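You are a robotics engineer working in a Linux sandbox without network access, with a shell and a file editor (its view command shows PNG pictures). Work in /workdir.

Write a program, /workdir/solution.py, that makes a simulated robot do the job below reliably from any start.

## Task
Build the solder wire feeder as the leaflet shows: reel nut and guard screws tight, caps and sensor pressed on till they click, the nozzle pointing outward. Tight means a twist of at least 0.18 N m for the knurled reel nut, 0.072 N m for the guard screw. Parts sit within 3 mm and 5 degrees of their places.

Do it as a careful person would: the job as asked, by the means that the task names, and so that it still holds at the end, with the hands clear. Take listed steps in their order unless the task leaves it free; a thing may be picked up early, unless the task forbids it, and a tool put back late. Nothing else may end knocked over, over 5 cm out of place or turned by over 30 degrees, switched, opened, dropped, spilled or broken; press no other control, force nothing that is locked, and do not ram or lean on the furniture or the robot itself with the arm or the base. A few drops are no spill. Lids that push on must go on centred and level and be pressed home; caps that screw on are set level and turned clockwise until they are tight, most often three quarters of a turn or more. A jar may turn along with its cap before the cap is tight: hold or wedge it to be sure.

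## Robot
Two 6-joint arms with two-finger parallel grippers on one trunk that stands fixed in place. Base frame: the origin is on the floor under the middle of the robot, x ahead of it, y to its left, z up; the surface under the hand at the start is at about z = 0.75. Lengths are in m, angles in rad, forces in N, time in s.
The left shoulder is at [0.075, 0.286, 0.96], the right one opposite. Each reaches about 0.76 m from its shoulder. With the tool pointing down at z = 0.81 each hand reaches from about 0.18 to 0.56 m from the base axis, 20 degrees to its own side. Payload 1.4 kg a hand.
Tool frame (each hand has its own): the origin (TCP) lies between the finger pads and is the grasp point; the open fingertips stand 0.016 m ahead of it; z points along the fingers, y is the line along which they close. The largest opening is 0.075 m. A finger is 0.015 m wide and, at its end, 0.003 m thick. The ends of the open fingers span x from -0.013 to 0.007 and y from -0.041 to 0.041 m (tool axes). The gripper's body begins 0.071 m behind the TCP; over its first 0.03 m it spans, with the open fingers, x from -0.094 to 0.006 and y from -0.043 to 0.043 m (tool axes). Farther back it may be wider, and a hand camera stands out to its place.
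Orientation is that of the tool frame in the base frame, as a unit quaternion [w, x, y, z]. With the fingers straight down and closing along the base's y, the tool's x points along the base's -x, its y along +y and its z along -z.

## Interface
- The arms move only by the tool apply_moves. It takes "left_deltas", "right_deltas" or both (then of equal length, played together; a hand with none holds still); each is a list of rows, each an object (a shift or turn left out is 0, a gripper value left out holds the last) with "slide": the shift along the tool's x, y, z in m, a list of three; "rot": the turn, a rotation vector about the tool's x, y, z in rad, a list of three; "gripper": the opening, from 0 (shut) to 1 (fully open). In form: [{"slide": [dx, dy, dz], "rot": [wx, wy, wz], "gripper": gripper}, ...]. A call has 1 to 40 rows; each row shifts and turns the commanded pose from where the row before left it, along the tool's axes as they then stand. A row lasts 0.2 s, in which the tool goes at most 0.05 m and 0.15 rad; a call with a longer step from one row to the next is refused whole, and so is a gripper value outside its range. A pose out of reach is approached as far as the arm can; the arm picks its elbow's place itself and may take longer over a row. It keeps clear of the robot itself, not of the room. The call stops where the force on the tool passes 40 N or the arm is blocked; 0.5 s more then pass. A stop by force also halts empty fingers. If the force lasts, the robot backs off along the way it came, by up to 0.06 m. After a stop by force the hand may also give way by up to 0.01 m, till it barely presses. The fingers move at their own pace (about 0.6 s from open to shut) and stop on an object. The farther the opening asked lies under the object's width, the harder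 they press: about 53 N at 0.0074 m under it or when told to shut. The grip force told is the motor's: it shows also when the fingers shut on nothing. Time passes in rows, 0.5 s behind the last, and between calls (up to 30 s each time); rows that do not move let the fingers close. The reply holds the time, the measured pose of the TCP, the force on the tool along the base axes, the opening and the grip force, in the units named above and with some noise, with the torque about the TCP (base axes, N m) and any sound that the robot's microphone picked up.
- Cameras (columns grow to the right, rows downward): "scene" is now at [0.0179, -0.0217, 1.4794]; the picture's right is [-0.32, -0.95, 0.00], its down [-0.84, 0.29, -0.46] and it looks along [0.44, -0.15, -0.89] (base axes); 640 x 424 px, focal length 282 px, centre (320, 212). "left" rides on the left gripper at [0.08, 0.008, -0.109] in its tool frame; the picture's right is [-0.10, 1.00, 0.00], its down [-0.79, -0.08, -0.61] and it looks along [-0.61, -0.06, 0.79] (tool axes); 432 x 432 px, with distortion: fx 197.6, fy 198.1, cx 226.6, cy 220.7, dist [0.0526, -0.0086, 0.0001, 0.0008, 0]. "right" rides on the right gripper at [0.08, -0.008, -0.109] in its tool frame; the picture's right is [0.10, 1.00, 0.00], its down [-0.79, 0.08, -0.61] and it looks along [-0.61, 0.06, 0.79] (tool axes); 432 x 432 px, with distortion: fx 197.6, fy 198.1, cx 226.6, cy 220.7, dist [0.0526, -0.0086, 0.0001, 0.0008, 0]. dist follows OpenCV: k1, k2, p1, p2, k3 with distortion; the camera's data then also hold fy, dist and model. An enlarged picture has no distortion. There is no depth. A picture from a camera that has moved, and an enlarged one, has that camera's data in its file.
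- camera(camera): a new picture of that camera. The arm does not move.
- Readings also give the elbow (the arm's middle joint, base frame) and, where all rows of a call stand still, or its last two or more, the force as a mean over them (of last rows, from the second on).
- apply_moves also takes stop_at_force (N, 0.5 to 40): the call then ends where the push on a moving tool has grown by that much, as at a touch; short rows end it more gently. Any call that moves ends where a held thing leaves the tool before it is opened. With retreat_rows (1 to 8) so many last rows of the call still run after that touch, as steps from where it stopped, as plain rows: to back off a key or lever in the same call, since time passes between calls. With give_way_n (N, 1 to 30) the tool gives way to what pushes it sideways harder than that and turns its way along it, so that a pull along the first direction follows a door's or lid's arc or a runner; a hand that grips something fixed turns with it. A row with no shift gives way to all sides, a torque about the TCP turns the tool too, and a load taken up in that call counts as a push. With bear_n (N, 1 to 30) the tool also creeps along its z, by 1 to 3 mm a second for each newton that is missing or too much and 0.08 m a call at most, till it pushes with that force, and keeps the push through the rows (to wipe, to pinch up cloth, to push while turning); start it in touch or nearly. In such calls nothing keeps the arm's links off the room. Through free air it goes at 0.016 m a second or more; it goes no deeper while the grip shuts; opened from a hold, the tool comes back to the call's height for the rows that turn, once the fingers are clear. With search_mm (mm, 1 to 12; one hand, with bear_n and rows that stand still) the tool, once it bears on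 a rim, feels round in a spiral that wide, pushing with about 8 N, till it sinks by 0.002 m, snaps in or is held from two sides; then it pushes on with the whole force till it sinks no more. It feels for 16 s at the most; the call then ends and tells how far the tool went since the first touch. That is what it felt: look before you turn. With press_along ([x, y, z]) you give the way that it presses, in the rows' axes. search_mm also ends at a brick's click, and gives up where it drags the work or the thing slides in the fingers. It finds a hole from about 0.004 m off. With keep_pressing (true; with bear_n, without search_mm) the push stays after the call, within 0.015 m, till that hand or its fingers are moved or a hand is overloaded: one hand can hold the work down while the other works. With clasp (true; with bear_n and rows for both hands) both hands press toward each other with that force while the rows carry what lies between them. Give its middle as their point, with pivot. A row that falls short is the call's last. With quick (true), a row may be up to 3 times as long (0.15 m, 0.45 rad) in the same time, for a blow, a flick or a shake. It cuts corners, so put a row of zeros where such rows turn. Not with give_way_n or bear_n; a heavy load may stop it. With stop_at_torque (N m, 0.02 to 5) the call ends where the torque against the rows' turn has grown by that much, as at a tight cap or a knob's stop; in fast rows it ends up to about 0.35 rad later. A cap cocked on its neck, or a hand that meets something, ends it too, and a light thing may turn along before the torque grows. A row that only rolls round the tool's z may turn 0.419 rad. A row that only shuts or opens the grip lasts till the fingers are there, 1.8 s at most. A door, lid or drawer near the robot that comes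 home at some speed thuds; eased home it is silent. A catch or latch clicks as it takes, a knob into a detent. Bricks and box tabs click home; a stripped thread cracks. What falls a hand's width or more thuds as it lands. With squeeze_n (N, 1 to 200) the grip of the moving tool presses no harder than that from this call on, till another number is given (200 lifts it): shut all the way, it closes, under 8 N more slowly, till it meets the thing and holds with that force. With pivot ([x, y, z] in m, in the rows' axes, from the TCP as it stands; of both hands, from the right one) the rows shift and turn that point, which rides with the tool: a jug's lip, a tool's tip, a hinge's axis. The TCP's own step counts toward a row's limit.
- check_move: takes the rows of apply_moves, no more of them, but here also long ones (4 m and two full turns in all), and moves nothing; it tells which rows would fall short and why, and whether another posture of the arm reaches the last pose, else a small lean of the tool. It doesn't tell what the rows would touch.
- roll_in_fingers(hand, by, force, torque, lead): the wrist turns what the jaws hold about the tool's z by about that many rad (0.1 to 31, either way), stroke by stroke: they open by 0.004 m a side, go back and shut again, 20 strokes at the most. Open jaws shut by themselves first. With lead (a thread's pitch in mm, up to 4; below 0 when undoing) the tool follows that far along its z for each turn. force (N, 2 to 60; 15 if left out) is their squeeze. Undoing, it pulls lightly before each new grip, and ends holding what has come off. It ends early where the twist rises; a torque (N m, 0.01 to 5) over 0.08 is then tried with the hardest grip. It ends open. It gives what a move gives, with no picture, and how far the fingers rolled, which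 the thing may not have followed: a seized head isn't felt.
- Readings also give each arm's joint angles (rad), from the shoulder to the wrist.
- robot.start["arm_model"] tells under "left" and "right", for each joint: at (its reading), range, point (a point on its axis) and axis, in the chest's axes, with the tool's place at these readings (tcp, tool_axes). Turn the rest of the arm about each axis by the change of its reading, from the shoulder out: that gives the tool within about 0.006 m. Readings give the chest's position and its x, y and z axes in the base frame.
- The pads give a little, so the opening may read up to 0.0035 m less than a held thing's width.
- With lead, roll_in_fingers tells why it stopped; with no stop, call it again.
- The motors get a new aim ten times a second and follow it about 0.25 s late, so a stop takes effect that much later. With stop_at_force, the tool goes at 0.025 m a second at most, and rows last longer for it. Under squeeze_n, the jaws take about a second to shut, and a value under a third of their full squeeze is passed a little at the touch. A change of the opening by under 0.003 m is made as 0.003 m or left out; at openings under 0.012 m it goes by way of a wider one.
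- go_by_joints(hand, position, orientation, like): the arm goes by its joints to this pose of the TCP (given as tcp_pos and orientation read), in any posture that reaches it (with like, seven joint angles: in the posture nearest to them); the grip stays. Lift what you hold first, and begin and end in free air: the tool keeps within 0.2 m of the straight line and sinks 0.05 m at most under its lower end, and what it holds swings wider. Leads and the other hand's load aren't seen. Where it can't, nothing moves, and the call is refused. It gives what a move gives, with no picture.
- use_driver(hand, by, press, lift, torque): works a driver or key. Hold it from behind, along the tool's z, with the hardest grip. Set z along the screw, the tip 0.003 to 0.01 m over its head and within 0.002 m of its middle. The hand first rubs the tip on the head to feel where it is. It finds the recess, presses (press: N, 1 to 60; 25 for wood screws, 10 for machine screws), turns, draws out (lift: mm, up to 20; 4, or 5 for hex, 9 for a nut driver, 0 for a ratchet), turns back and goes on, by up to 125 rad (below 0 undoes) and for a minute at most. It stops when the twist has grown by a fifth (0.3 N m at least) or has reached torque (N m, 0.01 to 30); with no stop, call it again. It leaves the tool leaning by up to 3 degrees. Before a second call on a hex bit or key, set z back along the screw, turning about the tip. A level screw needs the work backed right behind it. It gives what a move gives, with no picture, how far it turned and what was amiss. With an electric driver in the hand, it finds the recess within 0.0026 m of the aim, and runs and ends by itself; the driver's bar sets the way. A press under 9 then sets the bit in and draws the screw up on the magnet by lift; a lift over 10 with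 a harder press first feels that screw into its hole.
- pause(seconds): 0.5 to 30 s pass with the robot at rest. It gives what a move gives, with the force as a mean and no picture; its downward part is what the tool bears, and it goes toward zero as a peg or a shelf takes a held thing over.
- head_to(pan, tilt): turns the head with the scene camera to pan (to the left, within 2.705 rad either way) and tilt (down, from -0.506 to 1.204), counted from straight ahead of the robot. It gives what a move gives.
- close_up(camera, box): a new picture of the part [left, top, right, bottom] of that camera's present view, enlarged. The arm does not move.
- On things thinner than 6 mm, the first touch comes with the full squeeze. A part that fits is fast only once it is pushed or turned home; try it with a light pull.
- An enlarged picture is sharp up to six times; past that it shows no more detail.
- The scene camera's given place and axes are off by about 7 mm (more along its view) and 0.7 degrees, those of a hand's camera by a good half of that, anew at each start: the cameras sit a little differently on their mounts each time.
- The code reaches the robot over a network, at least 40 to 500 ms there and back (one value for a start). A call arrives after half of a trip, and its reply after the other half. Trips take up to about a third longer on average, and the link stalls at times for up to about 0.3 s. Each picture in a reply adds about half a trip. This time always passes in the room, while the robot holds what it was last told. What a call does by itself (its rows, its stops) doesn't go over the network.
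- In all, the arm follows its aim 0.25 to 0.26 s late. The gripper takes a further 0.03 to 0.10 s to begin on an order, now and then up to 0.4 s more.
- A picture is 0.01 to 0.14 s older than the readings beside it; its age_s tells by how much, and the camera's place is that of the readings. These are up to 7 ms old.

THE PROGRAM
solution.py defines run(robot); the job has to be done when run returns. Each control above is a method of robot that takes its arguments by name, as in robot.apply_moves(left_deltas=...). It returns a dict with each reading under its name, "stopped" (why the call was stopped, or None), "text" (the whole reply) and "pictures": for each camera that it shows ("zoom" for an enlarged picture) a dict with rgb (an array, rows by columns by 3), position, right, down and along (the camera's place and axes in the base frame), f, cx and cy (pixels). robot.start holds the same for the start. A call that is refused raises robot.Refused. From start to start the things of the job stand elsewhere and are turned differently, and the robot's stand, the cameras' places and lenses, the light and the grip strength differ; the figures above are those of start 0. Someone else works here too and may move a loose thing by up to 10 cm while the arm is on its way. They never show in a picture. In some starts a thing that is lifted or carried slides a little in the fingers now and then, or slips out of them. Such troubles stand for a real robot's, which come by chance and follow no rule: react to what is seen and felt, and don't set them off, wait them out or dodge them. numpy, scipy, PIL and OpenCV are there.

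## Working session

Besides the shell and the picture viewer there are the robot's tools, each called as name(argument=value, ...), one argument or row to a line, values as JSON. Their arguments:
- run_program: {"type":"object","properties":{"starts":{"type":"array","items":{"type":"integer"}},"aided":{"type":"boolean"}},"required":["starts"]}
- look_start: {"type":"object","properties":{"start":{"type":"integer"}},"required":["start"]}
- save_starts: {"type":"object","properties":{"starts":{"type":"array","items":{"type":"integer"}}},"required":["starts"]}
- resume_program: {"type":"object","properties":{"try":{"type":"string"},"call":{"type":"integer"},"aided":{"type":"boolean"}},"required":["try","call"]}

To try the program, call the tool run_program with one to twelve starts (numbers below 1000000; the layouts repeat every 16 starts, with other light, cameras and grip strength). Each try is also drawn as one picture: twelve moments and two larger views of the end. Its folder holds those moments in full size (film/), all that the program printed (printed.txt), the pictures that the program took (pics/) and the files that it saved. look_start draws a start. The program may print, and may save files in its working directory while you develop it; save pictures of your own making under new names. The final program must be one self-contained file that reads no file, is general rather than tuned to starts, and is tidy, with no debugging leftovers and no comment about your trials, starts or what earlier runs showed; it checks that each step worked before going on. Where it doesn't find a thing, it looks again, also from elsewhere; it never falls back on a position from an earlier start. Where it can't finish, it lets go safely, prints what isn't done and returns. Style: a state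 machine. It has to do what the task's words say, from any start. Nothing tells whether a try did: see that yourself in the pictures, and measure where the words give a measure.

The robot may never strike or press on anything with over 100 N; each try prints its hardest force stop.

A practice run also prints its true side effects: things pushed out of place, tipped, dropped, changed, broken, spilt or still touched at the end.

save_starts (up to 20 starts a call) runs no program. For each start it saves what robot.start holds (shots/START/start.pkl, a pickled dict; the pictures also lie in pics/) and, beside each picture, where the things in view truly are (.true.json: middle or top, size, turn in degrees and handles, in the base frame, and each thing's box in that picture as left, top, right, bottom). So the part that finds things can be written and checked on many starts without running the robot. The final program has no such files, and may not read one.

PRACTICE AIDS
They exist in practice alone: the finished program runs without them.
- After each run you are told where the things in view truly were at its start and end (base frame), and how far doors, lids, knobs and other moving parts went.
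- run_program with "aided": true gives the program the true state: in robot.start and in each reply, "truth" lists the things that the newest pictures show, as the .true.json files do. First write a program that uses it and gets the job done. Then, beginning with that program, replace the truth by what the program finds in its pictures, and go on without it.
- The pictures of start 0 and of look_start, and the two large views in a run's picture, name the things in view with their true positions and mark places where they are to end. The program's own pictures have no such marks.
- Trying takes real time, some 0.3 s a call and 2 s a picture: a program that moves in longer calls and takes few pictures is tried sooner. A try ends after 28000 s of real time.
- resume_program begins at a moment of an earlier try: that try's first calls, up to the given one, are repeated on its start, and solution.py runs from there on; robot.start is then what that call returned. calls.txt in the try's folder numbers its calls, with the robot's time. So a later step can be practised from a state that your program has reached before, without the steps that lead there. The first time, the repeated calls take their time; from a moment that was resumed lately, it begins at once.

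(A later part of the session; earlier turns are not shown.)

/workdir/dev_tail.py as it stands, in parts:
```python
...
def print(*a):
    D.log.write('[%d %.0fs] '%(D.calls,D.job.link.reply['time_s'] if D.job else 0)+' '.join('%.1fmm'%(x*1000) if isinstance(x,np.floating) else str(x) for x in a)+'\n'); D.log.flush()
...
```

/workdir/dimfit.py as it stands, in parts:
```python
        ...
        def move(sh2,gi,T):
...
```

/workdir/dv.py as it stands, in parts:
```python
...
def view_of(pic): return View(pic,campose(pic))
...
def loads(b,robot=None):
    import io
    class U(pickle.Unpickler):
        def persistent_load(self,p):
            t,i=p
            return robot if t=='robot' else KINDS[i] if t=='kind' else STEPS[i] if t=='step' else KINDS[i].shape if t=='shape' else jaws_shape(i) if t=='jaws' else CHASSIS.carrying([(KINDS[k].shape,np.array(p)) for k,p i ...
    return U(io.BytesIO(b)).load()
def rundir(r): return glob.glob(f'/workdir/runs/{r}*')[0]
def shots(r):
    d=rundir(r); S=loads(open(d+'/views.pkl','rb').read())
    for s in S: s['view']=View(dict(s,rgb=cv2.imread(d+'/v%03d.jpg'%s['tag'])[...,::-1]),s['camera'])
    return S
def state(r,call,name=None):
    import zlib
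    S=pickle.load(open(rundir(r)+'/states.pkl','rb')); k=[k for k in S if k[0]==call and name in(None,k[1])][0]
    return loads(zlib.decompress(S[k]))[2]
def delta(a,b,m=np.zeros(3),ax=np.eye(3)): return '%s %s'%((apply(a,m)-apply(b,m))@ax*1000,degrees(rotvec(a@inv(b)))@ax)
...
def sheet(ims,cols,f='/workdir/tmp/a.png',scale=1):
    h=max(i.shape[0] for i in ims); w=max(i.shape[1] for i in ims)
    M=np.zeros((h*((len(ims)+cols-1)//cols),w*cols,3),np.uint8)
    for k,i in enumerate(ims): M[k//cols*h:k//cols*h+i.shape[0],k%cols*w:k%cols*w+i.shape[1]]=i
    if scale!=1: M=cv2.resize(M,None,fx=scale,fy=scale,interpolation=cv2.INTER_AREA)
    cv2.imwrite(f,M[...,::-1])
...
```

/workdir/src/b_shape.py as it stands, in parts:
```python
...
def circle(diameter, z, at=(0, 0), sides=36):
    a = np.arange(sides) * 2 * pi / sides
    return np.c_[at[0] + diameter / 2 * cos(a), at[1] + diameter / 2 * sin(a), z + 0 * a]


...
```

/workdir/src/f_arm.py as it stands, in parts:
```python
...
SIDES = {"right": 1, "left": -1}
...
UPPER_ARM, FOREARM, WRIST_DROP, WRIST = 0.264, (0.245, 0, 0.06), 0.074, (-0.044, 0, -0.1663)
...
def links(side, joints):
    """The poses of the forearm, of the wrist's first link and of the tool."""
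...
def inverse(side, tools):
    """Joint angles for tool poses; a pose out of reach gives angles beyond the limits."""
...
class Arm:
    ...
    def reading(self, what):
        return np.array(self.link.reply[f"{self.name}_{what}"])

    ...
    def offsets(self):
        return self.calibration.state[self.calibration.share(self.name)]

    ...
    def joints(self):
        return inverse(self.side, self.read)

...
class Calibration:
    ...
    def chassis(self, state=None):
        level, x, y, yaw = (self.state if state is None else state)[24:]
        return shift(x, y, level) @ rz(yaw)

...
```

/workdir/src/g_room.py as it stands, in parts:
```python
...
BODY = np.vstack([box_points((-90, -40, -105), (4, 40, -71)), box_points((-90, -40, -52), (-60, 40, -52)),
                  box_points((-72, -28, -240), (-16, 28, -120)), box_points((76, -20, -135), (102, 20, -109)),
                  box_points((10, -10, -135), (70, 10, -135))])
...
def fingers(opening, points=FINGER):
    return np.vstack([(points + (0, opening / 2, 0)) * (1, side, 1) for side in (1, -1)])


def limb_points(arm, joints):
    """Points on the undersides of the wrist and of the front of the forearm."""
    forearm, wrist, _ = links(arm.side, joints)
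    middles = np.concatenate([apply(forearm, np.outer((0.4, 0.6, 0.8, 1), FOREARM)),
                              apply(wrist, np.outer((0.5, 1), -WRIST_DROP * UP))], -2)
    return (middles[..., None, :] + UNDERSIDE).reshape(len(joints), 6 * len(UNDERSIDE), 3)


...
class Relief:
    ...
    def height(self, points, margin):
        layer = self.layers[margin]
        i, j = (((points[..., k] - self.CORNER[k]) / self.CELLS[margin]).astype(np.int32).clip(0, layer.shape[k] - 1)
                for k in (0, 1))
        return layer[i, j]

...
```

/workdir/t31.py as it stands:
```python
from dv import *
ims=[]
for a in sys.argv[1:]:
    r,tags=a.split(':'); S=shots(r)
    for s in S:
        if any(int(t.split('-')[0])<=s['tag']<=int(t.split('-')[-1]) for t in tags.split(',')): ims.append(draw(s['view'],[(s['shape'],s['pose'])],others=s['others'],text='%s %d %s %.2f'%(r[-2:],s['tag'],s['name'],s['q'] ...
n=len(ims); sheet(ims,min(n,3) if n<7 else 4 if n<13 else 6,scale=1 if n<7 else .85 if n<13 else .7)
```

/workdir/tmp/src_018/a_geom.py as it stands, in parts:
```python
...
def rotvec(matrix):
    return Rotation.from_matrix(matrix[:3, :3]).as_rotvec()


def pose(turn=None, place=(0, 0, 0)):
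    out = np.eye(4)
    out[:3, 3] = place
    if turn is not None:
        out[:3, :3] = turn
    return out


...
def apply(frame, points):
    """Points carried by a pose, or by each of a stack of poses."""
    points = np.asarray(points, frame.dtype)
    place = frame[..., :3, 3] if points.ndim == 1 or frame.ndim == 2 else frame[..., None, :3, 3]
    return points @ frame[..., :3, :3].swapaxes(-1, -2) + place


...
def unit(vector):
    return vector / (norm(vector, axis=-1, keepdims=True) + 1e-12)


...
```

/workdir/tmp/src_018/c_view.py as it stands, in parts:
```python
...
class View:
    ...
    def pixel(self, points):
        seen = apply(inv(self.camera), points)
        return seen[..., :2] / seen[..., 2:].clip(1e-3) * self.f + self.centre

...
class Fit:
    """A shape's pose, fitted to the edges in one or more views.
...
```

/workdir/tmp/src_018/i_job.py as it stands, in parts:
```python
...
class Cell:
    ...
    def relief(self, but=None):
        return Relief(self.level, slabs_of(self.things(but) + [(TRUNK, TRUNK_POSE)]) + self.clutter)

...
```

```bash
cd /workdir && export OMP_NUM_THREADS=1 && python - <<'E'
from dv import *
import zlib
np.set_printoptions(precision=0)
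S=pickle.load(open(rundir('021_start50')+'/states.pkl','rb'))
print([k for k in S if k[0]<40 or 295<k[0]<440])
for k in S:
    if k[0] in range(29,37) or k[1]=='insert' and 300<k[0]<440:
        j=loads(zlib.decompress(S[k]))[2]; a=j.arms[0]; fo,wr,to=links(1,a.joints+a.offsets[:6])
        B=inv(j.stand)
        print(k,'elbow',apply(B,fo[:3,3])*1000,'j4',apply(B,wr[:3,3])*1000,'j5',apply(B,apply(wr,(0,0,-WRIST_DROP)))*1000,'tcp',apply(B,to[:3,3])*1000,degrees(a.joints), 'cam',apply(B,apply(to,(.089,0,-.122)))*1000)
E
ls runs/021_start50 | grep -v '^v' ; ls runs/021_start50/film; sed -n '29,33p;308,314p' runs/021_start50/calls.txt | cut -c1-250; python lg.py 021_start50 29 36
```

```text
[(0, 'begin'), (6, 'survey'), (29, 'search'), (29, 'choose'), (29, 'pick'), (31, 'miss'), (34, 'choose'), (34, 'pick'), (35, 'miss'), (38, 'choose'), (38, 'pick'), (298, 'choose'), (298, 'pick'), (309, 'hover'), (312, 'insert'), (318, 'check'), (320, 'choose'), (320, 'pick'), (331, 'stage'), (338, 'choose'), (338, 'pick'), (349, 'hover'), (353, 'insert'), (360, 'hover'), (364, 'insert'), (371, 'hover'), (375, 'insert'), (382, 'set_aside'), (382, 'stage'), (390, 'choose'), (390, 'pick'), (402, 'hover'), (406, 'insert'), (413, 'hover'), (416, 'insert'), (423, 'hover'), (426, 'replan'), (426, 'hover'), (430, 'insert'), (439, 'check')]
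(29, 'search') elbow [-433.   -1.  476.] j4 [-292. -207.  514.] j5 [-292. -207.  440.] tcp [-336. -192.  275.] [-57.   0.  94.  83.  90. -28.] cam [-414. -154.  398.]
(29, 'choose') elbow [-433.   -1.  476.] j4 [-292. -207.  514.] j5 [-292. -207.  440.] tcp [-336. -192.  275.] [-57.   0.  94.  83.  90. -28.] cam [-414. -154.  398.]
(29, 'pick') elbow [-433.   -1.  476.] j4 [-292. -207.  514.] j5 [-292. -207.  440.] tcp [-336. -192.  275.] [-57.   0.  94.  83.  90. -28.] cam [-414. -154.  398.]
(31, 'miss') elbow [-224.   52.  381.] j4 [  4.  88. 481.] j5 [ 25.  91. 410.] tcp [ 43.  17. 256.] [  7.  50.  30.  82. 106. -32.] cam [-60. -10. 363.]
(34, 'choose') elbow [-214.   53.  368.] j4 [ 14.  88. 469.] j5 [ 35.  91. 398.] tcp [ 54.  20. 243.] [  7.  54.  26.  82. 105. -32.] cam [-50. -10. 349.]
(34, 'pick') elbow [-214.   53.  368.] j4 [ 14.  88. 469.] j5 [ 35.  91. 398.] tcp [ 54.  20. 243.] [  7.  54.  26.  82. 105. -32.] cam [-50. -10. 349.]
(35, 'miss') elbow [-228.   70.  381.] j4 [  4. 126. 298.] j5 [  2. 125. 224.] tcp [-23.  88.  58.] [ 12.  50.  73.  56.  87. -44.] cam [-64.  10. 181.]
(312, 'insert') elbow [-311.   20.  450.] j4 [-88.  22. 332.] j5 [-102.   22.  259.] tcp [-146.  138.  140.] [ -1.  26. 105.  58.  58.  67.] cam [-160.  145.  290.]
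(353, 'insert') elbow [-317.    9.  453.] j4 [-110.   -5.  309.] j5 [-97.  -6. 236.] tcp [-60. 117. 122.] [ -5.  24. 114.  30.  56. 104.] cam [-71. 127. 272.]
(364, 'insert') elbow [-322.   10.  455.] j4 [-110.   -5.  320.] j5 [-103.   -5.  246.] tcp [-76. 119. 130.] [ -5.  23. 113.  37.  56. 105.] cam [-73. 128. 281.]
(375, 'insert') elbow [-318.   11.  454.] j4 [-106.   -2.  318.] j5 [-99.  -2. 244.] tcp [-74. 123. 129.] [ -5.  24. 112.  38.  55. 105.] cam [-71. 130. 280.]
(406, 'insert') elbow [-316.    9.  453.] j4 [-109.   -4.  309.] j5 [-96.  -5. 236.] tcp [-58. 118. 122.] [ -5.  24. 114.  30.  56. 104.] cam [-70. 128. 272.]
(416, 'insert') elbow [-316.    9.  453.] j4 [-109.   -5.  309.] j5 [-99.  -6. 236.] tcp [-66. 119. 122.] [ -5.  24. 114.  32.  55. 105.] cam [-71. 126. 273.]
(430, 'insert') elbow [-318.   11.  454.] j4 [-106.   -2.  318.] j5 [-98.  -2. 244.] tcp [-71. 122. 129.] [ -5.  24. 112.  37.  56. 105.] cam [-71. 131. 280.]
calls.txt
film
film.png
log.txt
pics
printed.txt
solution.py
states.pkl
00_0s.png
01_36s.png
02_91s.png
03_157s.png
04_257s.png
05_355s.png
06_443s.png
07_614s.png
08_856s.png
09_1112s.png
10_1237s.png
11_1424s.png
29 50.9 s close_up
30 85.7 s apply_moves
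31 89.4 s apply_moves
32 90.5 s apply_moves
33 91.4 s apply_moves
308 591.4 s apply_moves
309 592.7 s apply_moves
310 599.6 s apply_moves
311 599.8 s close_up
312 600.3 s close_up
313 603.2 s apply_moves
314 606.1 s apply_moves
29 chassis left 0.92 2094 [-1.9 1.1 1.6] [-0.1 0.3 -0.2]
29 TAKE_STOCK 
29 stock 14 missing []
29 SEARCH 
29 stock 14 missing []
29 PICK pinch roller [494 -239.5 747] cost 1.9 right tilt -10>-10 mount
31 apply_moves {} -> stopped in row 15 (right hand): the force on the tool passed its limit at 40 N (the readings are from after the stop)
31 MISS 
34 PICK pinch roller [494 -239.5 747] cost 2.6 right tilt 0>0 mount
35 MISS 
```

```bash
cd /workdir && export OMP_NUM_THREADS=1 && python - <<'E'
from dv import *
a=cv2.imread('runs/021_start50/film/07_614s.png')[...,::-1]; print(a.shape)
b=cv2.imread('runs/021_start50/film/08_856s.png')[...,::-1]
sheet([a,b],2)
E
ls shots | head -30; ls runs/008_start13 runs/007_start13 | head -30
```

```text
(400, 640, 3)
0
1
10
11
12
13
14
15
2
3
4
5
6
7
8
9
runs/007_start13:
calls.txt
film
film.png
pics
printed.txt
solution.py

runs/008_start13:
calls.txt
film
film.png
pics
printed.txt
shots.pkl
solution.py
```

View /workdir/tmp/a.png

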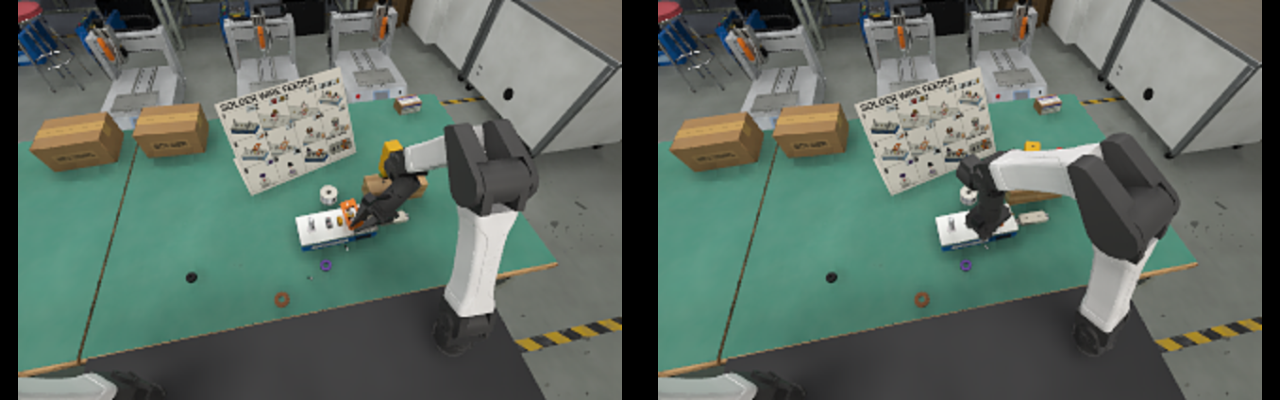

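```bash
cd /workdir && export OMP_NUM_THREADS=1 && cat > t34.py <<'E'
from dv import *
class A: pass
ims=[]
for n in sys.argv[1:]:
    st=pickle.load(open(f'shots/{n}/start.pkl','rb')); pic=st['pictures']['scene']; v=view_of(pic); k=4
    im=cv2.resize(np.uint8(v.rgb**1.0),None,fx=k,fy=k,interpolation=cv2.INTER_CUBIC); im=np.uint8(255*(im/255.)**.55)
    for name,side in SIDES.items():
        T=pose(Rotation.from_quat(np.roll(st[name+'_orientation'],-1)).as_matrix(),st[name+'_tcp_pos']); q=inverse(side,T)
        a=A(); a.side=side; fo,wr,to=links(side,q)
        def P(p): return np.int32((v.pixel(np.asarray(p))+.5)*k)
        sk=P([fo[:3,3],wr[:3,3],apply(wr,(0,0,-WRIST_DROP)),apply(to,(-.044,0,0)),to[:3,3]]); cv2.polylines(im,[sk],False,(255,0,0),1)
        for p in P(limb_points(a,q[None])[0]): cv2.circle(im,tuple(p),2,(255,0,255),-1)
        for x in (-.1,-.05,.05,.1):
            cv2.circle(im,tuple(P(apply(wr,(x,0,-WRIST_DROP)))),4,(0,255,255),-1)
        for p in P(apply(to,BODY)): cv2.circle(im,tuple(p),1,(255,255,0),-1)
        c=sk[2]; ims.append(im[max(c[1]-300,0):c[1]+340,max(c[0]-320,0):c[0]+320].copy())
sheet(ims,2)
E
python t34.py 0 5
```

```text
(no output)
```

View /workdir/tmp/a.png

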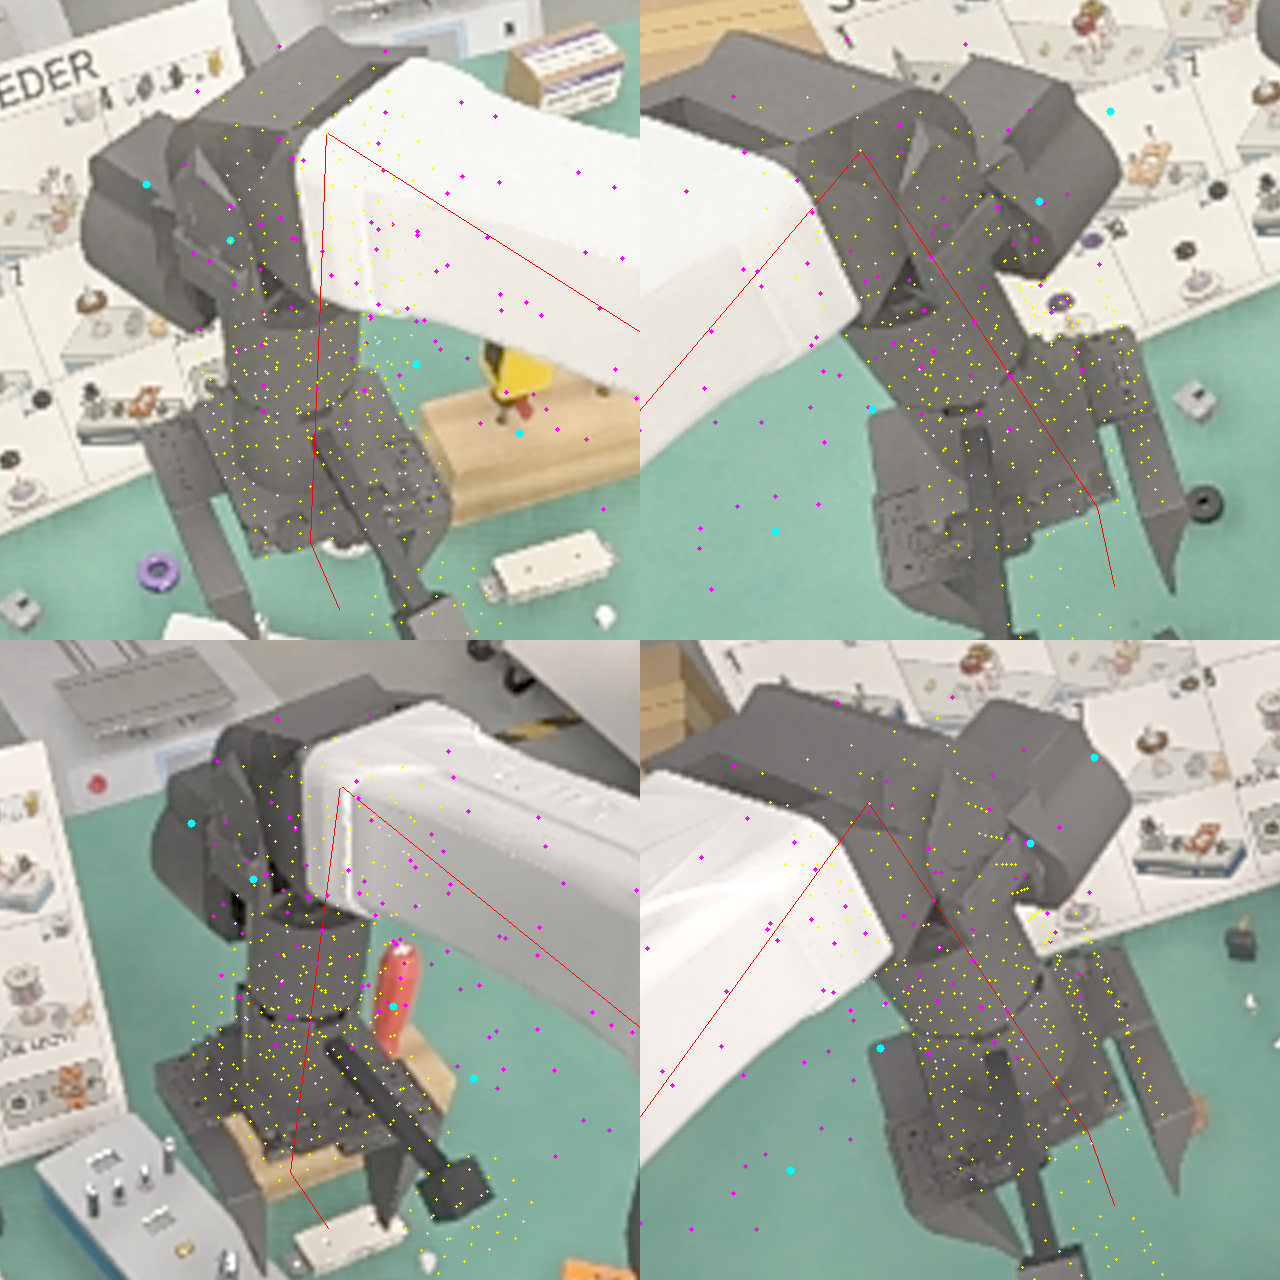

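```bash
cd /workdir; python lg.py 021_start58 307 352 | cut -c1-200; python lg.py 021_start58 571 600 | cut -c1-200
```

```text
307 seated 0.93 [-0.3 -2.6 -0.8] [1.3 -1 -0.2]
307 PICK guard screw [336.5 -254.8 752] cost 1.8 right tilt -20>59 mount
309 lying guard screw 0.67 [-4 -2.4 0.8] [-0.1 0 -1.3]
311 touch 1.3mm [1.5 -2.1 5.4]
312 lying guard screw 0.59 [-0.3 0.4 0] [0 0 1]
316 HOVER 
318 held guard screw 0.84 w7.7 [1 1.3 1.7] [0 -5.1 0]
319 chassis right 0.89 686 [0.1 -1.4 -0.4] [0 0.1 -0.1]
319 REPLAN 
319 HOVER 
321 held guard screw 0.78 w7.7 [0.5 0.4 -1] [0 0 0]
322 chassis right 0.92 682 [0 -0.1 0.6] [-0.1 0.1 0.2]
322 INSERT 
324 at [0.7 0.4 -2.2] [0 -0.2 0] [0.9 -0.4 1.1]
327 CHECK 
328 chassis right 0.94 680 [0.1 0 0.7] [-0.1 0.2 0.2]
329 seated 0.95 [-0.1 0 -3.3] [0.1 -0.1 0]
329 PICK guard screw [335.5 -440.8 751.9] cost 4.0 right tilt 0>79 mount
331 lying guard screw 0.56 [-0.3 -1 -0.3] [0 0 5]
331 lying guard screw 0.24 [-3 -0.4 0.6] [-0.1 0.1 0]
333 touch 0.7mm [-0.2 -0.2 6]
334 lying guard screw 0.65 [-0.4 -0.4 0] [0 0.1 -3.2]
338 HOVER 
340 held guard screw 0.76 w7.7 [0 0.9 -1.8] [0 0.1 0.2]
341 chassis right 0.92 634 [-1.2 -1 0.6] [0.1 0.3 -0.8]
341 INSERT 
343 at [0.4 0.8 -1.6] [0.4 -0.3 0.1] [-1.5 -1.4 2.8]
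346 CHECK 
347 chassis right 0.93 608 [-1.1 0.1 0.8] [0.2 0.3 -0.7]
348 seated 1.00 [0 -0.1 -3] [-0.2 0 -0.2]
348 FASTEN 
348 turning right 200 10
350 chassis right 0.99 908 [0.8 -1.6 0] [0.2 0.3 0]
352 floor -0.3mm [0.9 0 7.4]

571 seated 0.93 [-0.1 0.1 -0.3] [-0.4 -0.2 -0.1]
571 PICK reel nut [470.5 0.5 749.1] cost 0.2 right tilt 0>0 mount
574 lying reel nut 0.76 [-0.7 -0.6 0.2] [-0.1 -0.3 0]
579 HOVER 
581 held reel nut 0.89 w26.4 [-1.4 1.7 0.9] [0.1 -1.2 0]
582 chassis right 0.99 707 [0.1 0.7 -0.3] [-0.3 0 -0.3]
582 INSERT 
586 settle 4 True [-0.3 -0.9 -0.7] [0 0 -0.1]
587 at [0.4 0.3 0.2] [-0.2 0.1 -0.1] [1.4 1.2 5.3]
590 apply_moves {} -> heard: thud, thud
590 CHECK 
591 chassis right 1.00 776 [-0.6 2 -0.1] [-0.7 0.1 0.1]
592 seated 0.25 [-0.6 -0.1 -7.6] [0.7 0.2 -0.5]
592 FASTEN 
592 turning right 200 0
594 chassis right 0.91 795 [-0.4 3.3 0.4] [-0.9 -0.1 0.2]
```

```bash
cd /workdir && python lg.py 021_start60 | cut -c1-260 | tail -22;  python lg.py 021_start50 622 660 | cut -c1-170
```

```text
678 1465s reel 0.9 r28>28 I seat0.83/1.
698 1501s collar 0.5 r0>0 MISS@704
707 1520s collar 0.5 r0>0 lying0.20@709
709 1527s collar 6.5 l40>-30 stage [380 210] lying0.40@712 lying0.09@712 SURVEY@712 S
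723 1546s collar 7.9 l20>-30 stage [380 210] lying0.30@725 lying0.07@725 SURVEY@725 S
736 1575s collar 9.2 l0>0 stage [383.8 73.2]
749 1618s collar 6.5 l40>-30 stage [380 210] lying0.39@751 lying0.08@751 SURVEY@751 S
762 1632s collar 7.2 l28>-30 stage [380 210] lying0.26@764 lying0.08@764 SURVEY@764 S
775 1658s collar 8.7 l28>-30 stage [380 210] lying0.25@777 lying0.09@777 SURVEY@777 S
788 1687s collar 9.0 l0>0 stage [454.7 168.3]
790 1708s collar 7.0 l20>-30 stage [380 210] lying0.38@792 lying0.15@792 SURVEY@792 S
803 1722s collar 9.0 l0>0 stage [454.7 168.3]
816 1763s collar 6.4 l40>-30 stage [380 210] lying0.49@818 lying0.12@818
831 1791s collar 2.3 r35>35 I REPLAN@849 I seat0.98/0.1
860 1844s reel nut 0.1 r0>0 I seat0.21/-7.5
878 1877s FASTEN right 200 0
886 1896s FASTEN right 200 0
895 1913s FASTEN right 200 0
903 1927s FASTEN right 200 0
911 1941s FASTEN right 200 0
919 1956s FASTEN right 200 0
928 1971s FASTEN TROUBLE the reel nut can't be gripped to turn it GIVE_UP@928 The feeder is built.
622 seated 0.89 [0.1 -0.2 0.9] [-0.7 -0.4 -0.8]
622 PICK reel nut [334.9 280.4 746.8] cost 0.7 left tilt -10>-10 mount
625 lying reel nut 0.83 [-5.2 1.3 -7.1] [0.1 0.2 0]
631 HOVER 
633 held reel nut 0.77 w26.4 [-0.3 0.3 0.7] [-0.3 0.7 -0.1]
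634 chassis left 1.00 707 [1.2 1.5 -2.7] [0 1.6 -0.4]
634 INSERT 
638 at [-1.1 0.9 -2.1] [0.2 0.2 -0.2] [3 -1.7 4.9]
641 CHECK 
642 chassis left 1.00 719 [1 0 -1.5] [-0.1 1.3 -0.3]
643 seated 0.79 [-0.8 1.5 -0.7] [0.6 -0.6 -0.4]
643 FASTEN 
643 turning right 200 0
646 chassis right 0.90 688 [1.2 0 0.7] [0.3 0.2 0.1]
650 turned 200 of 200 False w27.0 [1.2 1 -1.3] [3.3 2 2.7] [-15 3 2]
656 turned 199 of 399 False w27.0 [1.1 1.1 -0.6] [2.7 1.8 4.2] [-15 6 7]
660 turned 199 of 598 False w26.8 [1.2 1.2 -0.4] [2.9 2.7 0.9] [1 -6 5]
```

```bash
cd /workdir && export OMP_NUM_THREADS=1 && python lg.py 021_start49 | cut -c1-200 | sed -n '7,16p'; python lg.py 021_start60 698 712 | cut -c1-170; python lg.py 021_start49 203 222 | cut -c1-170;  python t31.py 021_start60:701,709,712,818 021_start49:209-240
```

```text
125 232s sensor 0.2 r0>0 REPLAN@138 I I search@159 I SET_ASIDE@178
185 341s sensor 0.2 r0>0 I snap18 seat0.81/0.6
207 370s inlet guide 1.4 r28>28 MISS@213
216 386s inlet guide 3.0 r27>28 lying0.32@218 lying0.37@218 lying0.30@218 lying0.33@218 SURVEY@218 S
229 398s inlet guide 0.4 r41>0 SNATCH 0 SET_ASIDE@237
244 455s inlet guide 0.4 r14>0 SNATCH 0
246 471s inlet guide 0.4 r35>0 SNATCH 1 SET_ASIDE@255
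262 514s inlet guide 0.3 r16>0 SNATCH 0 SET_ASIDE@271
278 555s inlet guide 0.3 r16>0 SNATCH 0
280 578s inlet guide 0.4 r44>0 SNATCH 0 SET_ASIDE@289
698 seated 0.83 [-0.8 -0.3 1] [0 0.9 -2.1]
698 PICK collar [448.2 12.8 744.8] cost 0.5 right tilt 0>0 mount
700 lying collar 0.93 [-2.3 3.6 4.8] [0 -0.1 0]
704 MISS 
707 PICK collar [445.9 16.4 749.6] cost 0.5 right tilt 0>0 mount
709 lying collar 0.20 [-6.1 9.6 -0.6] [0 0 0]
709 lying collar 0.89 [0.1 3.2 0.1] [0.1 -0.3 29.3]
709 PICK collar [450.3 22 765.7] cost 6.5 left tilt 40>-30 stage [380 210]
712 lying collar 0.40 [-1.7 -1.9 -4.8] [0.2 -0.3 0]
712 lying collar 0.09 [3.6 1.4 -0.2] [0 -0.1 0]
712 SURVEY 

205 CHECK 
206 chassis right 0.95 1399 [-0.3 -0.7 0.2] [-0.1 0 0]
207 seated 0.81 [0.2 0.1 0.6] [0.1 -0.3 0.5]
207 PICK inlet guide [632 -248.6 747.8] cost 1.4 right tilt 28>28 mount
209 lying inlet guide 0.64 [3.7 2.2 3.7] [-0.4 0.2 -1.7]
213 settle 3 False [3.3 0 3.2] [0 -0.7 0]
213 MISS 
216 PICK inlet guide [635.6 -246.5 751.5] cost 3.0 right tilt 27>28 mount
218 lying inlet guide 0.32 [-5.9 -7 -1.4] [0.2 -0.1 -1.3]
218 lying inlet guide 0.37 [-1.7 -2.5 -0.4] [0 0 -133.2]
218 lying inlet guide 0.30 [-8.9 -5.9 0.1] [0 0 -133.6]
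218 lying inlet guide 0.33 [-6.4 -7.5 -0.6] [0 -0.1 46.4]
218 SURVEY 
```

View /workdir/tmp/a.png

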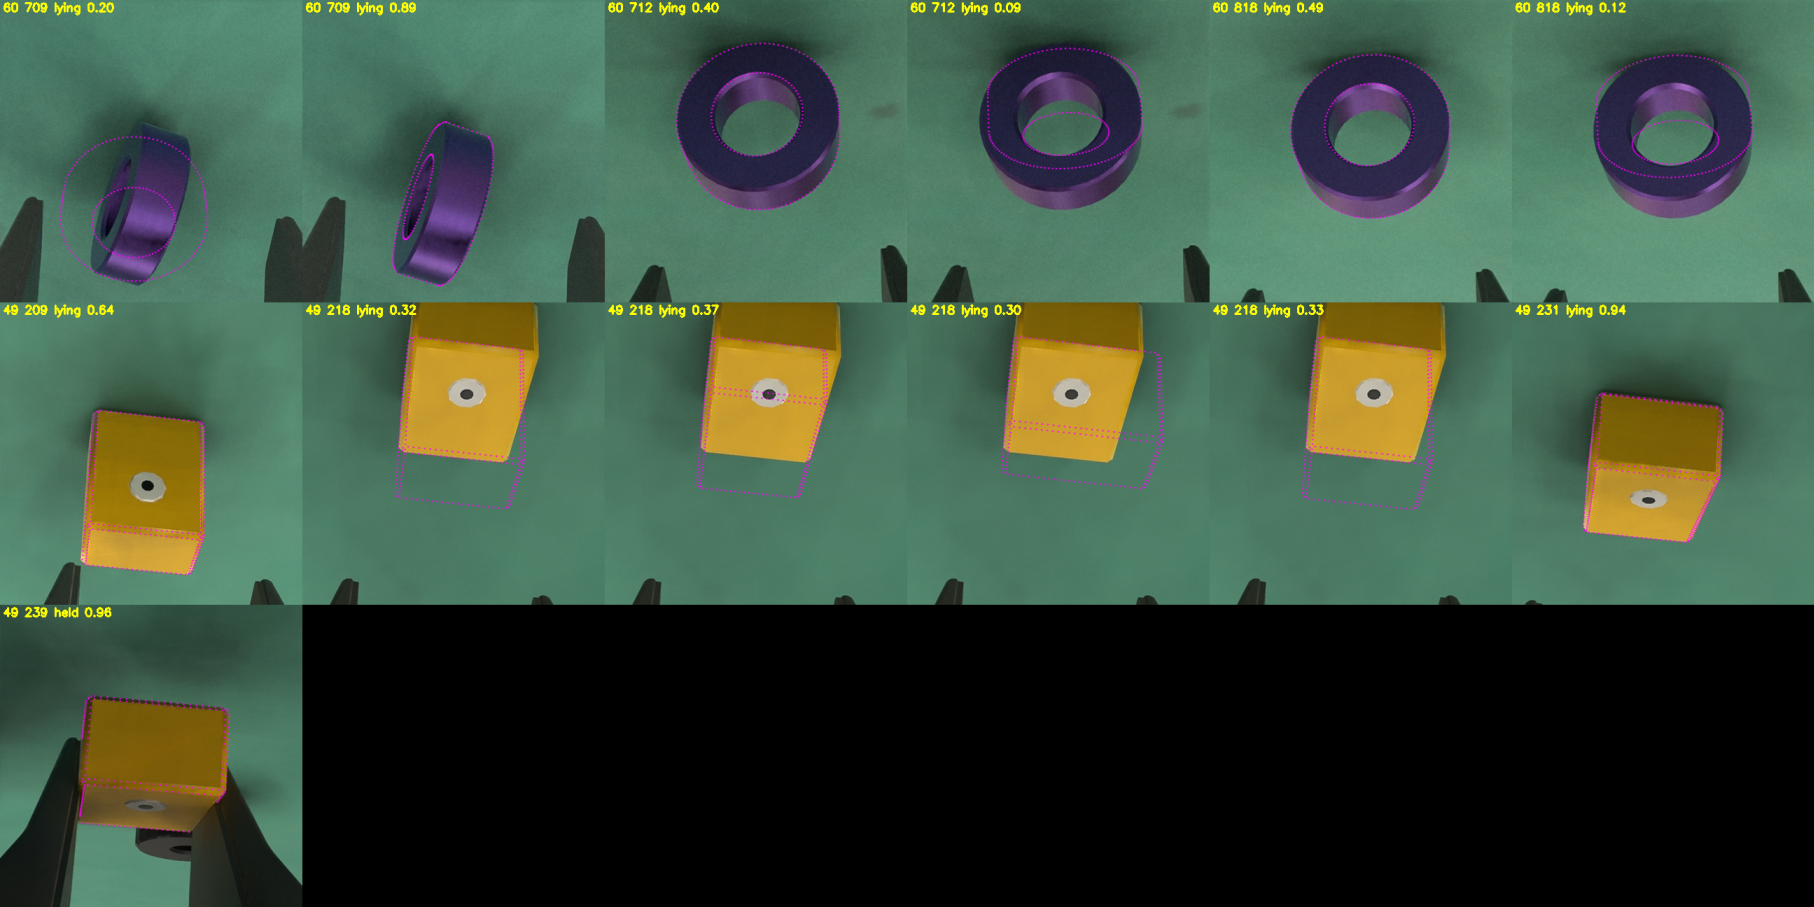

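```bash
cd /workdir && export OMP_NUM_THREADS=1 && python - <<'E'
from dv import *
for r,c,n in (('021_start49',213,'miss'),('021_start60',704,'miss'),('021_start58',250,'miss')):
    j=state(r,c,n); a=j.arm; rel=j.relief(j.part); T=a.tool
    print(r,'joints',degrees(a.joints),'w',a.width*1000,'F',a.reading('ft_force'),'open',j.move.opening*1000)
    print(' tool vs goal (tool axes)',delta(T,j.part.pose@j.move.grip,ax=T[:3,:3]),' aim-read',delta(a.aim,a.read))
    for nm,p in (('body',apply(T,BODY)),('fing',apply(T,fingers(a.width))),('limb',limb_points(a,a.joints[None])[0])):
        print('  ',nm,[ (m,round(float((p[:,2]-rel.height(p,m)).min()*1000),1)) for m in (1,6,12,24)])
    print('  offsets',degrees(a.offsets[:6]),a.offsets[6:9]*1000)
    print('  stand',j.stand[:3,3]*1000,degrees(rotvec(j.stand)),'chassis',j.chassis[:3,3]*1000,degrees(rotvec(j.chassis)),'part',j.part.pose[:3,3]*1000)
E
sed -n '208,217p' runs/021_start49/calls.txt; ls runs/021_start49/film
```

```text
021_start49 joints [  3.06  72.21  35.92  49.05  73.12 -38.23] w 31.2 F [-8.4  0.2 -0.1] open 31.0
 tool vs goal (tool axes) [-3.47 -2.5  -1.76] [ 0.46 -0.52 -0.24]  aim-read [-1.28 -0.01 -1.26] [-0.02  0.28 -0.  ]
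   body [(1, 83.8), (6, 82.7), (12, 73.6), (24, 56.6)]
   fing [(1, 17.9), (6, 17.9), (12, 13.9), (24, 13.9)]
   limb [(1, 146.4), (6, 132.4), (12, 129.4), (24, 108.4)]
  offsets [-0.72 -0.13  0.56  1.74 -2.26 -3.45] [-3.35 -0.72 -1.57]
  stand [ 661.04 -422.13  744.88] [0.07 0.7  0.59] chassis [ 456.86 -180.85  750.64] [ 0.    0.   81.59] part [ 635.61 -246.53  751.48]
021_start60 joints [33.94 62.29 58.74 60.81 90.66 93.29] w 9.4 F [-3.3 -2.  -0.2] open 41.0
 tool vs goal (tool axes) [-0.06  0.02  0.34] [-0.04 -0.13 -0.1 ]  aim-read [-0.22  0.01  0.51] [ 0.04  0.08 -0.08]
   body [(1, 72.8), (6, 72.8), (12, 68.8), (24, 68.8)]
   fing [(1, 4.6), (6, 4.6), (12, 0.6), (24, 0.6)]
   limb [(1, 137.1), (6, 137.1), (12, 133.1), (24, 133.1)]
  offsets [ 0.44  0.08  0.25 -2.19 -0.52  0.91] [-1.88 -0.43 -1.79]
  stand [ 625.   -415.63  746.53] [0.04 0.63 0.61] chassis [ 427.32 -280.65  746.8 ] [  0.     0.   176.65] part [445.87  16.41 749.61]
021_start58 joints [ 24.09  56.88  67.24  55.02  87.57 -49.79] w 31.2 F [ 4.1 -1.4 -0.5] open 31.0
 tool vs goal (tool axes) [ 1.05 -0.84  2.21] [ 0.12  0.12 -0.08]  aim-read [ 0.44 -0.28  0.86] [-0.03 -0.06 -0.03]
   body [(1, 76.7), (6, 76.7), (12, 72.7), (24, 50.0)]
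   fing [(1, 9.6), (6, 9.6), (12, 5.6), (24, 5.6)]
   limb [(1, 143.1), (6, 143.1), (12, 139.1), (24, 139.1)]
  offsets [1.28 0.02 0.13 1.   2.89 3.34] [-0.96 -0.65  0.84]
  stand [ 503.49 -324.72  750.48] [-0.18  0.48 -1.31] chassis [ 454.07 -131.52  749.4 ] [ 0.   0.  29.9] part [477.58 138.77 747.28]
208 376.2 s apply_moves
209 376.4 s close_up
210 378.9 s apply_moves
211 380.1 s apply_moves
212 381.1 s apply_moves
213 382.2 s apply_moves
214 383.3 s apply_moves
215 384.1 s apply_moves
216 385.7 s apply_moves
217 388.1 s apply_moves
00_0s.png
01_22s.png
02_49s.png
03_119s.png
04_159s.png
05_198s.png
06_249s.png
07_319s.png
08_398s.png
09_578s.png
10_732s.png
11_888s.png
```

```bash
cd /workdir && export OMP_NUM_THREADS=1 && cat > t35.py <<'E'
from dv import *
import zlib
from collections import defaultdict
R=defaultdict(list); H=defaultdict(list)
for r in sys.argv[1:]:
    S=shots(r); ST=pickle.load(open(rundir(r)+'/states.pkl','rb')); keys=sorted(ST)
    lev=None
    for s in S:
        if s['name'] not in('lying','held') or s['q']<.6: continue
        k=[k for k in keys if k[0]<s['tag']][-1]; j=loads(zlib.decompress(ST[k]))[2]
        if k[1] not in('pick','hover','stage'): continue
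        v=s['view']; sh=s['shape']
        F=Fit([v],sh,s['pose'],(.02,.02,.02,.008,.008,.01),s['others'],reach=4)
        if s['name']=='lying':
            R[s['kind'].name].append('%s%s:%+.1f/%+.1f'%(r[-2:],j.arm.name[0],1000*(apply(s['pose'],sh.cloud)[:,2].min()-j.level),1000*(apply(F.pose,sh.cloud)[:,2].min()-j.level)))
        else:
            ray=unit(apply(s['pose'],sh.middle)-v.eye); H[s['kind'].name].append('%s:%+.1f'%(r[-2:],1000*(apply(F.pose,sh.middle)-apply(s['start'],sh.middle))@ray))
for k in R: print(k,' '.join(R[k][:12])); print('      held',' '.join(H[k][:12]))
E
python t35.py 021_start49 021_start50 021_start58 021_start60
```

```text
drive roller 49r:-1.3/-1.4 50r:-1.9/-1.9 50r:-2.7/-2.6 58r:-1.5/-1.5 60r:-1.0/-1.0
      held 49:-1.2 50:-2.2 58:+0.2 58:-0.4 60:+0.9
roller cap 49r:+2.2/+2.1 49r:+2.2/+2.2 50r:+4.3/+4.6 50r:+4.1/+4.6 58r:+2.4/+2.4 58r:+4.2/+4.5 60r:+2.0/+2.2 60r:+1.4/+1.5
      held 49:+0.4 49:+2.7 50:-0.8 50:+0.2 58:+0.3 58:+1.3 60:+2.1 60:-0.2
sensor 49l:-2.2/-2.4 49r:+0.8/+0.9 49r:+2.0/+2.1 50r:+2.0/+2.0 58l:-1.3/-1.3 58l:+1.8/+1.9 58r:+2.7/+2.8 60l:-2.2/-2.2 60r:+3.0/+3.1 60r:+0.9/+1.0 60r:+0.7/+0.7
      held 49:-0.3 49:+1.5 49:-0.7 49:-0.8 49:-1.1 49:+0.3 50:+0.1 50:+1.4 50:+0.8 58:+1.0 58:-0.3 58:+1.4
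inlet guide 49r:+0.8/+0.7 49r:+0.2/+0.2 49r:+0.6/+0.6 49r:-0.2/-0.2 49r:+0.0/+0.0 49r:+0.2/+0.2 49r:+0.1/+0.1 49r:+0.9/+0.9 49r:+0.7/+0.7 49r:+0.0/+0.2 49r:-0.5/-0.5 49r:-0.1/+0.0
      held 49:-0.0 49:+1.0 49:+0.2 49:-1.1 49:+0.8 49:+1.2 49:+0.4 49:+0.2 50:-0.1 58:-0.1 60:-1.2 60:-1.0
pinch roller 50r:-1.7/-1.6
      held 49:+1.6 50:-0.3 58:+0.2 60:-0.8
nozzle 50r:+1.5/+1.5 58l:-2.2/-2.7 58l:-2.2/-2.1 58r:+0.3/+0.1 60r:+1.8/+1.8 60r:+1.9/+2.5
      held 50:+0.4 58:-0.5 58:-3.2 60:-2.9 60:+2.5
guard 50r:+0.8/+0.8 58r:+0.2/+0.1 60r:+0.2/+0.2
      held 50:+0.1 58:+1.9 60:-0.4
guard screw 50r:-0.0/+1.5 50r:+0.6/+0.7 50r:+0.7/+0.3 50r:-1.0/-1.2 50r:+1.6/+1.0 50r:+2.5/-6.3 50r:+3.1/+2.0 50r:+2.3/+2.6 50r:+1.7/+1.3 50r:+0.0/-3.2 50r:+3.7/+3.0 50r:+2.2/+2.4
      held 50:+10.2 50:+2.3 50:+1.3 50:+2.4 50:+1.4 50:+1.2 50:+0.1 50:+3.4 50:+0.8 50:+0.7 58:+1.0 58:-4.2
brake disc 50r:+4.5/+4.5 58r:+5.0/+5.0 60r:+0.6/+0.6
      held 50:+1.0 58:+2.5 60:+0.7
reel 50r:-0.8/-0.8 58r:+3.8/+3.7 60r:+0.6/+0.6
      held 50:+1.4 58:+0.5 60:-0.8
collar 50r:+2.0/+1.9 58l:-1.9/-2.0 60r:+2.8/+2.8 60r:+2.9/+2.8 60r:+6.2/+6.0
      held 50:+0.3 58:+0.2 60:-2.1 60:+1.0 60:+0.9 60:+0.8 60:-0.0
reel nut 50l:-5.0/-5.2 58r:-1.6/-1.5 60r:-0.7/-0.7
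      held 50:+0.8 58:+1.8 60:+1.7
```

```bash
cd /workdir && grep -h -o ".\{0,200\}commanded pose.\{0,100\}" runs/*/printed.txt runs/*/log.txt | sed 's/[0-9.]\+/N/g' | sort | uniq -c | sort -rn | head -12 | cut -c1-330; echo; grep -h "search_mm\|bear_n" runs/02*/log.txt | sed 's/^\[[^]]*\] *//; s/[0-9.]\+/N/g' | sort | uniq -c | sort -rn | head -12 | cut -c1-420; echo; grep -h -o "[^|]*out of reach[^|]*" runs/*/log.txt runs/*/printed.txt | head -3 | cut -c1-400
```

```text
      3 [N Ns]    apply_moves {'stop_at_torque': N} -> stopped in row N (right hand): the torque grew by the amount asked; the commanded pose is now the measured one stopped in row N (right hand): the torque grew by the amount asked; the co
      1 [N Ns]    apply_moves {} -> stopped in row N (right hand): the held thing left the tool; the commanded pose is now the measured one stopped in row N (right hand): the held thing left the tool; the commanded
      1 [N Ns]    apply_moves {'stop_at_torque': N, 'squeeze_n': N} -> stopped in row N (right hand): the held thing left the tool; the commanded pose is now the measured one stopped in row N (right hand): the held thing left the tool; the commanded 

     17 apply_moves {'bear_n': N} -> hardest press of base, trunk or arm so far: N N | stops so far: N, the hardest at N N
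     15 apply_moves {'bear_n': N} -> stops so far: N, the hardest at N N
      8 apply_moves {'bear_n': N} -> heard: snap
      2 apply_moves {'bear_n': N, 'search_mm': N} -> the right tool went since the first touch: [N, N, N]
      2 apply_moves {'bear_n': N, 'search_mm': N} -> the right tool went since the first touch: [N, -N, -N] | the right forearm leant on something, up to N N | hardest press of base, trunk or arm so far: N N | stops so far: N, the hardest at N N | stopped in row N (right hand): it sank and bears again, or is held from two sides
      1 apply_moves {'bear_n': N, 'search_mm': N} -> the right tool went since the first touch: [N, N, -N] | the right forearm leant on something, up to N N | hardest press of base, trunk or arm so far: N N | stops so far: N, the hardest at N N | stopped in row N (right hand): it sank and bears again, or is held from two sides
      1 apply_moves {'bear_n': N, 'search_mm': N} -> the right tool went since the first touch: [N, N, -N] | stops so far: N, the hardest at N N
      1 apply_moves {'bear_n': N, 'search_mm': N} -> the right tool went since the first touch: [N, -N, N] | the right forearm leant on something, up to N N | hardest press of base, trunk or arm so far: N N | stops so far: N, the hardest at N N | stopped in row N (right hand): the arm was blocked (forearm on something outside)
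      1 apply_moves {'bear_n': N, 'search_mm': N} -> the right tool went since the first touch: [N, -N, -N] | hardest press of base, trunk or arm so far: N N | stops so far: N, the hardest at N N | stopped in row N (right hand): it sank and bears again, or is held from two sides
      1 apply_moves {'bear_n': N, 'search_mm': N} -> the right tool went since the first touch: [-N, N, N] | the right forearm leant on something, up to N N | hardest press of base, trunk or arm so far: N N | stops so far: N, the hardest at N N | stopped in row N (right hand): it sank and bears again, or is held from two sides
      1 apply_moves {'bear_n': N, 'search_mm': N} -> the right tool went since the first touch: [-N, N, N] | the right forearm leant on something, up to N N | hardest press of base, trunk or arm so far: N N | stops so far: N, the hardest at N N
      1 apply_moves {'bear_n': N, 'search_mm': N} -> the right tool went since the first touch: [-N, N, N]

[151 287s]    apply_moves {} -> None left hand out of reach, approached as far as the arm can: row 20 (row 20: the arm would meet the robot's body; short by 0.011 m and 0.0 rad) 
[153 289s]    apply_moves {} -> None left hand out of reach, approached as far as the arm can: row 1 (row 1: the arm would meet the robot's body; short by 0.015 m and 0.017 rad) 
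[154 290s]    apply_moves {} -> None left hand out of reach, approached as far as the arm can: row 1 (row 1: the arm would meet the robot's body; short by 0.016 m and 0.017 rad) 
```

```bash
cd /workdir && python lg.py 021_start58 212 224 | cut -c1-250; python lg.py 021_start58 515 531 | cut -c1-250;  python lg.py 021_start49 136 162 | cut -c1-220; grep -h "stopped in row" runs/01[3-9]*/log.txt | sed 's/^\[[^]]*\] *//; s/[0-9.]\+/N/g' | sort | uniq -c | cut -c1-300
```

```text
213 at [-0.6 0.6 5.5] [0.3 0.1 -0.2] [4.1 -0.6 10.1]
214 at [-0.7 0.8 4.7] [0.3 0.2 -0.3] [1.2 -1.9 12.8]
215 at [-0.7 0.8 4.7] [0.4 0.1 -0.3] [1.3 -3 12.8]
216 at [-0.8 0.5 3.9] [0.7 0.3 -0.3] [-1.8 -5.4 17.1]
217 at [-1.4 0.3 2.9] [0.9 0.5 -0.3] [1.1 -4.6 24]
218 apply_moves {'bear_n': 30} -> heard: snap
218 at [-4.1 1.4 -6.2] [0.8 1.1 -0.3] [-2.4 -4.6 28.6]
220 apply_moves {} -> stopped in row 1 (right hand): the force on the tool passed its limit at 40 N (the readings are from after the stop)
221 CHECK 
222 chassis right 0.81 1648 [-1 0.1 0.1] [0 0 0.7]
223 seated 0.77 [-0.1 0.3 0.1] [0.2 0.6 -0.7]
223 PICK inlet guide [286.6 -17.8 749.7] cost 0.2 right tilt 0>0 mount

518 settle 4 True [0.3 -0.2 -0.7] [-0.2 -0.3 0]
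519 at [1 -1.5 51.8] [-1.4 -1 0.6] [-3.9 2.2 10.1]
520 apply_moves {'bear_n': 9, 'search_mm': 3} -> the right tool went since the first touch: [0.0009, 0.0042, -0.0032]
520 at [0.9 6.7 48] [-5.2 -1.5 0.2] [0.1 -7 2.4]
521 at [0 8.4 -2.1] [-5.7 -1.6 1.1] [0.5 -7.1 7.4]
524 CHECK 
525 chassis right 0.93 964 [-1.1 1.7 0.8] [-0.3 0.6 0.3]
526 seated 1.00 [-0.2 0.2 0.5] [-0.5 0 -0.6]
526 PICK reel [353 104.4 750] cost 0.6 right tilt 0>0 mount
527 MISS 
530 PICK reel [353 104.4 750] cost 0.6 right tilt 0>0 mount

137 held sensor 0.75 w27.3 [-3 -1 -0.2] [0.3 -0.2 0.1]
138 chassis right 0.93 1377 [-1.7 0.8 -1.3] [-0.3 0.1 0.3]
138 REPLAN 
138 HOVER 
140 held sensor 0.80 w27.3 [2 -0.8 -0.2] [0.3 -0.1 0]
141 chassis right 0.98 1337 [-0.6 -0.1 -0.6] [-0.3 0 0.2]
141 INSERT 
144 at [0.4 -0.2 5.4] [-0.2 -0.3 -0.1] [1.7 2.6 12.6]
145 at [0.4 -0.4 4.7] [-0.3 -0.2 -0.1] [-2.7 1.9 15.1]
146 at [0.4 -0.3 4.9] [-0.3 -0.2 -0.1] [-3.6 1.2 13.3]
147 at [0.3 -0.4 4.3] [-0.4 -0.1 -0.1] [1.7 3.2 19.1]
148 at [-0.4 -0.6 3.2] [-0.4 0.1 -0.1] [0.3 3.9 23.9]
149 at [-2 -1.1 0.9] [-0.7 0.4 -0.1] [0 3.8 28.9]
150 HOVER 
152 held sensor 0.74 w27.3 [1.6 -0.8 0.4] [0.1 0 0]
153 chassis right 0.95 1338 [-0.2 0 -0.6] [-0.3 0 0.2]
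153 INSERT 
157 settle 4 True [-0.4 -0.9 -2.1] [0.1 0.1 0.1]
158 at [-0.1 -0.7 6.2] [-0.1 0 0.1] [1.7 1.6 11]
159 apply_moves {'bear_n': 9, 'search_mm': 3} -> the right tool went since the first touch: [0.0001, 0.0002, 0.0002]
159 at [-0.5 1.3 6.1] [-1.3 0.5 -0.6] [-3.8 -1.7 8.9]
160 at [-0.4 0.7 5.8] [-1.4 0.1 -0.5] [1.9 0.4 13.5]
161 at [-0.5 0.4 4.7] [-1.9 0 -0.3] [-2.9 0.2 19.1]
162 at [-0.3 0 4.2] [-2.1 0 -0.3] [-2.2 0.8 24.6]

      1 apply_moves {'stop_at_torque': N, 'squeeze_n': N} -> stopped in row N (right hand): the held thing left the tool; the commanded pose is now the measured one stopped in row N (right hand): the held thing left the tool; the commanded pose is now the measured one
      3 apply_moves {'stop_at_torque': N} -> stopped in row N (right hand): the torque grew by the amount asked; the commanded pose is now the measured one stopped in row N (right hand): the torque grew by the amount asked; the commanded pose is now the measured one
      1 apply_moves {} -> stopped in row N (right hand): the held thing left the tool; the commanded pose is now the measured one stopped in row N (right hand): the held thing left the tool; the commanded pose is now the measured one
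```

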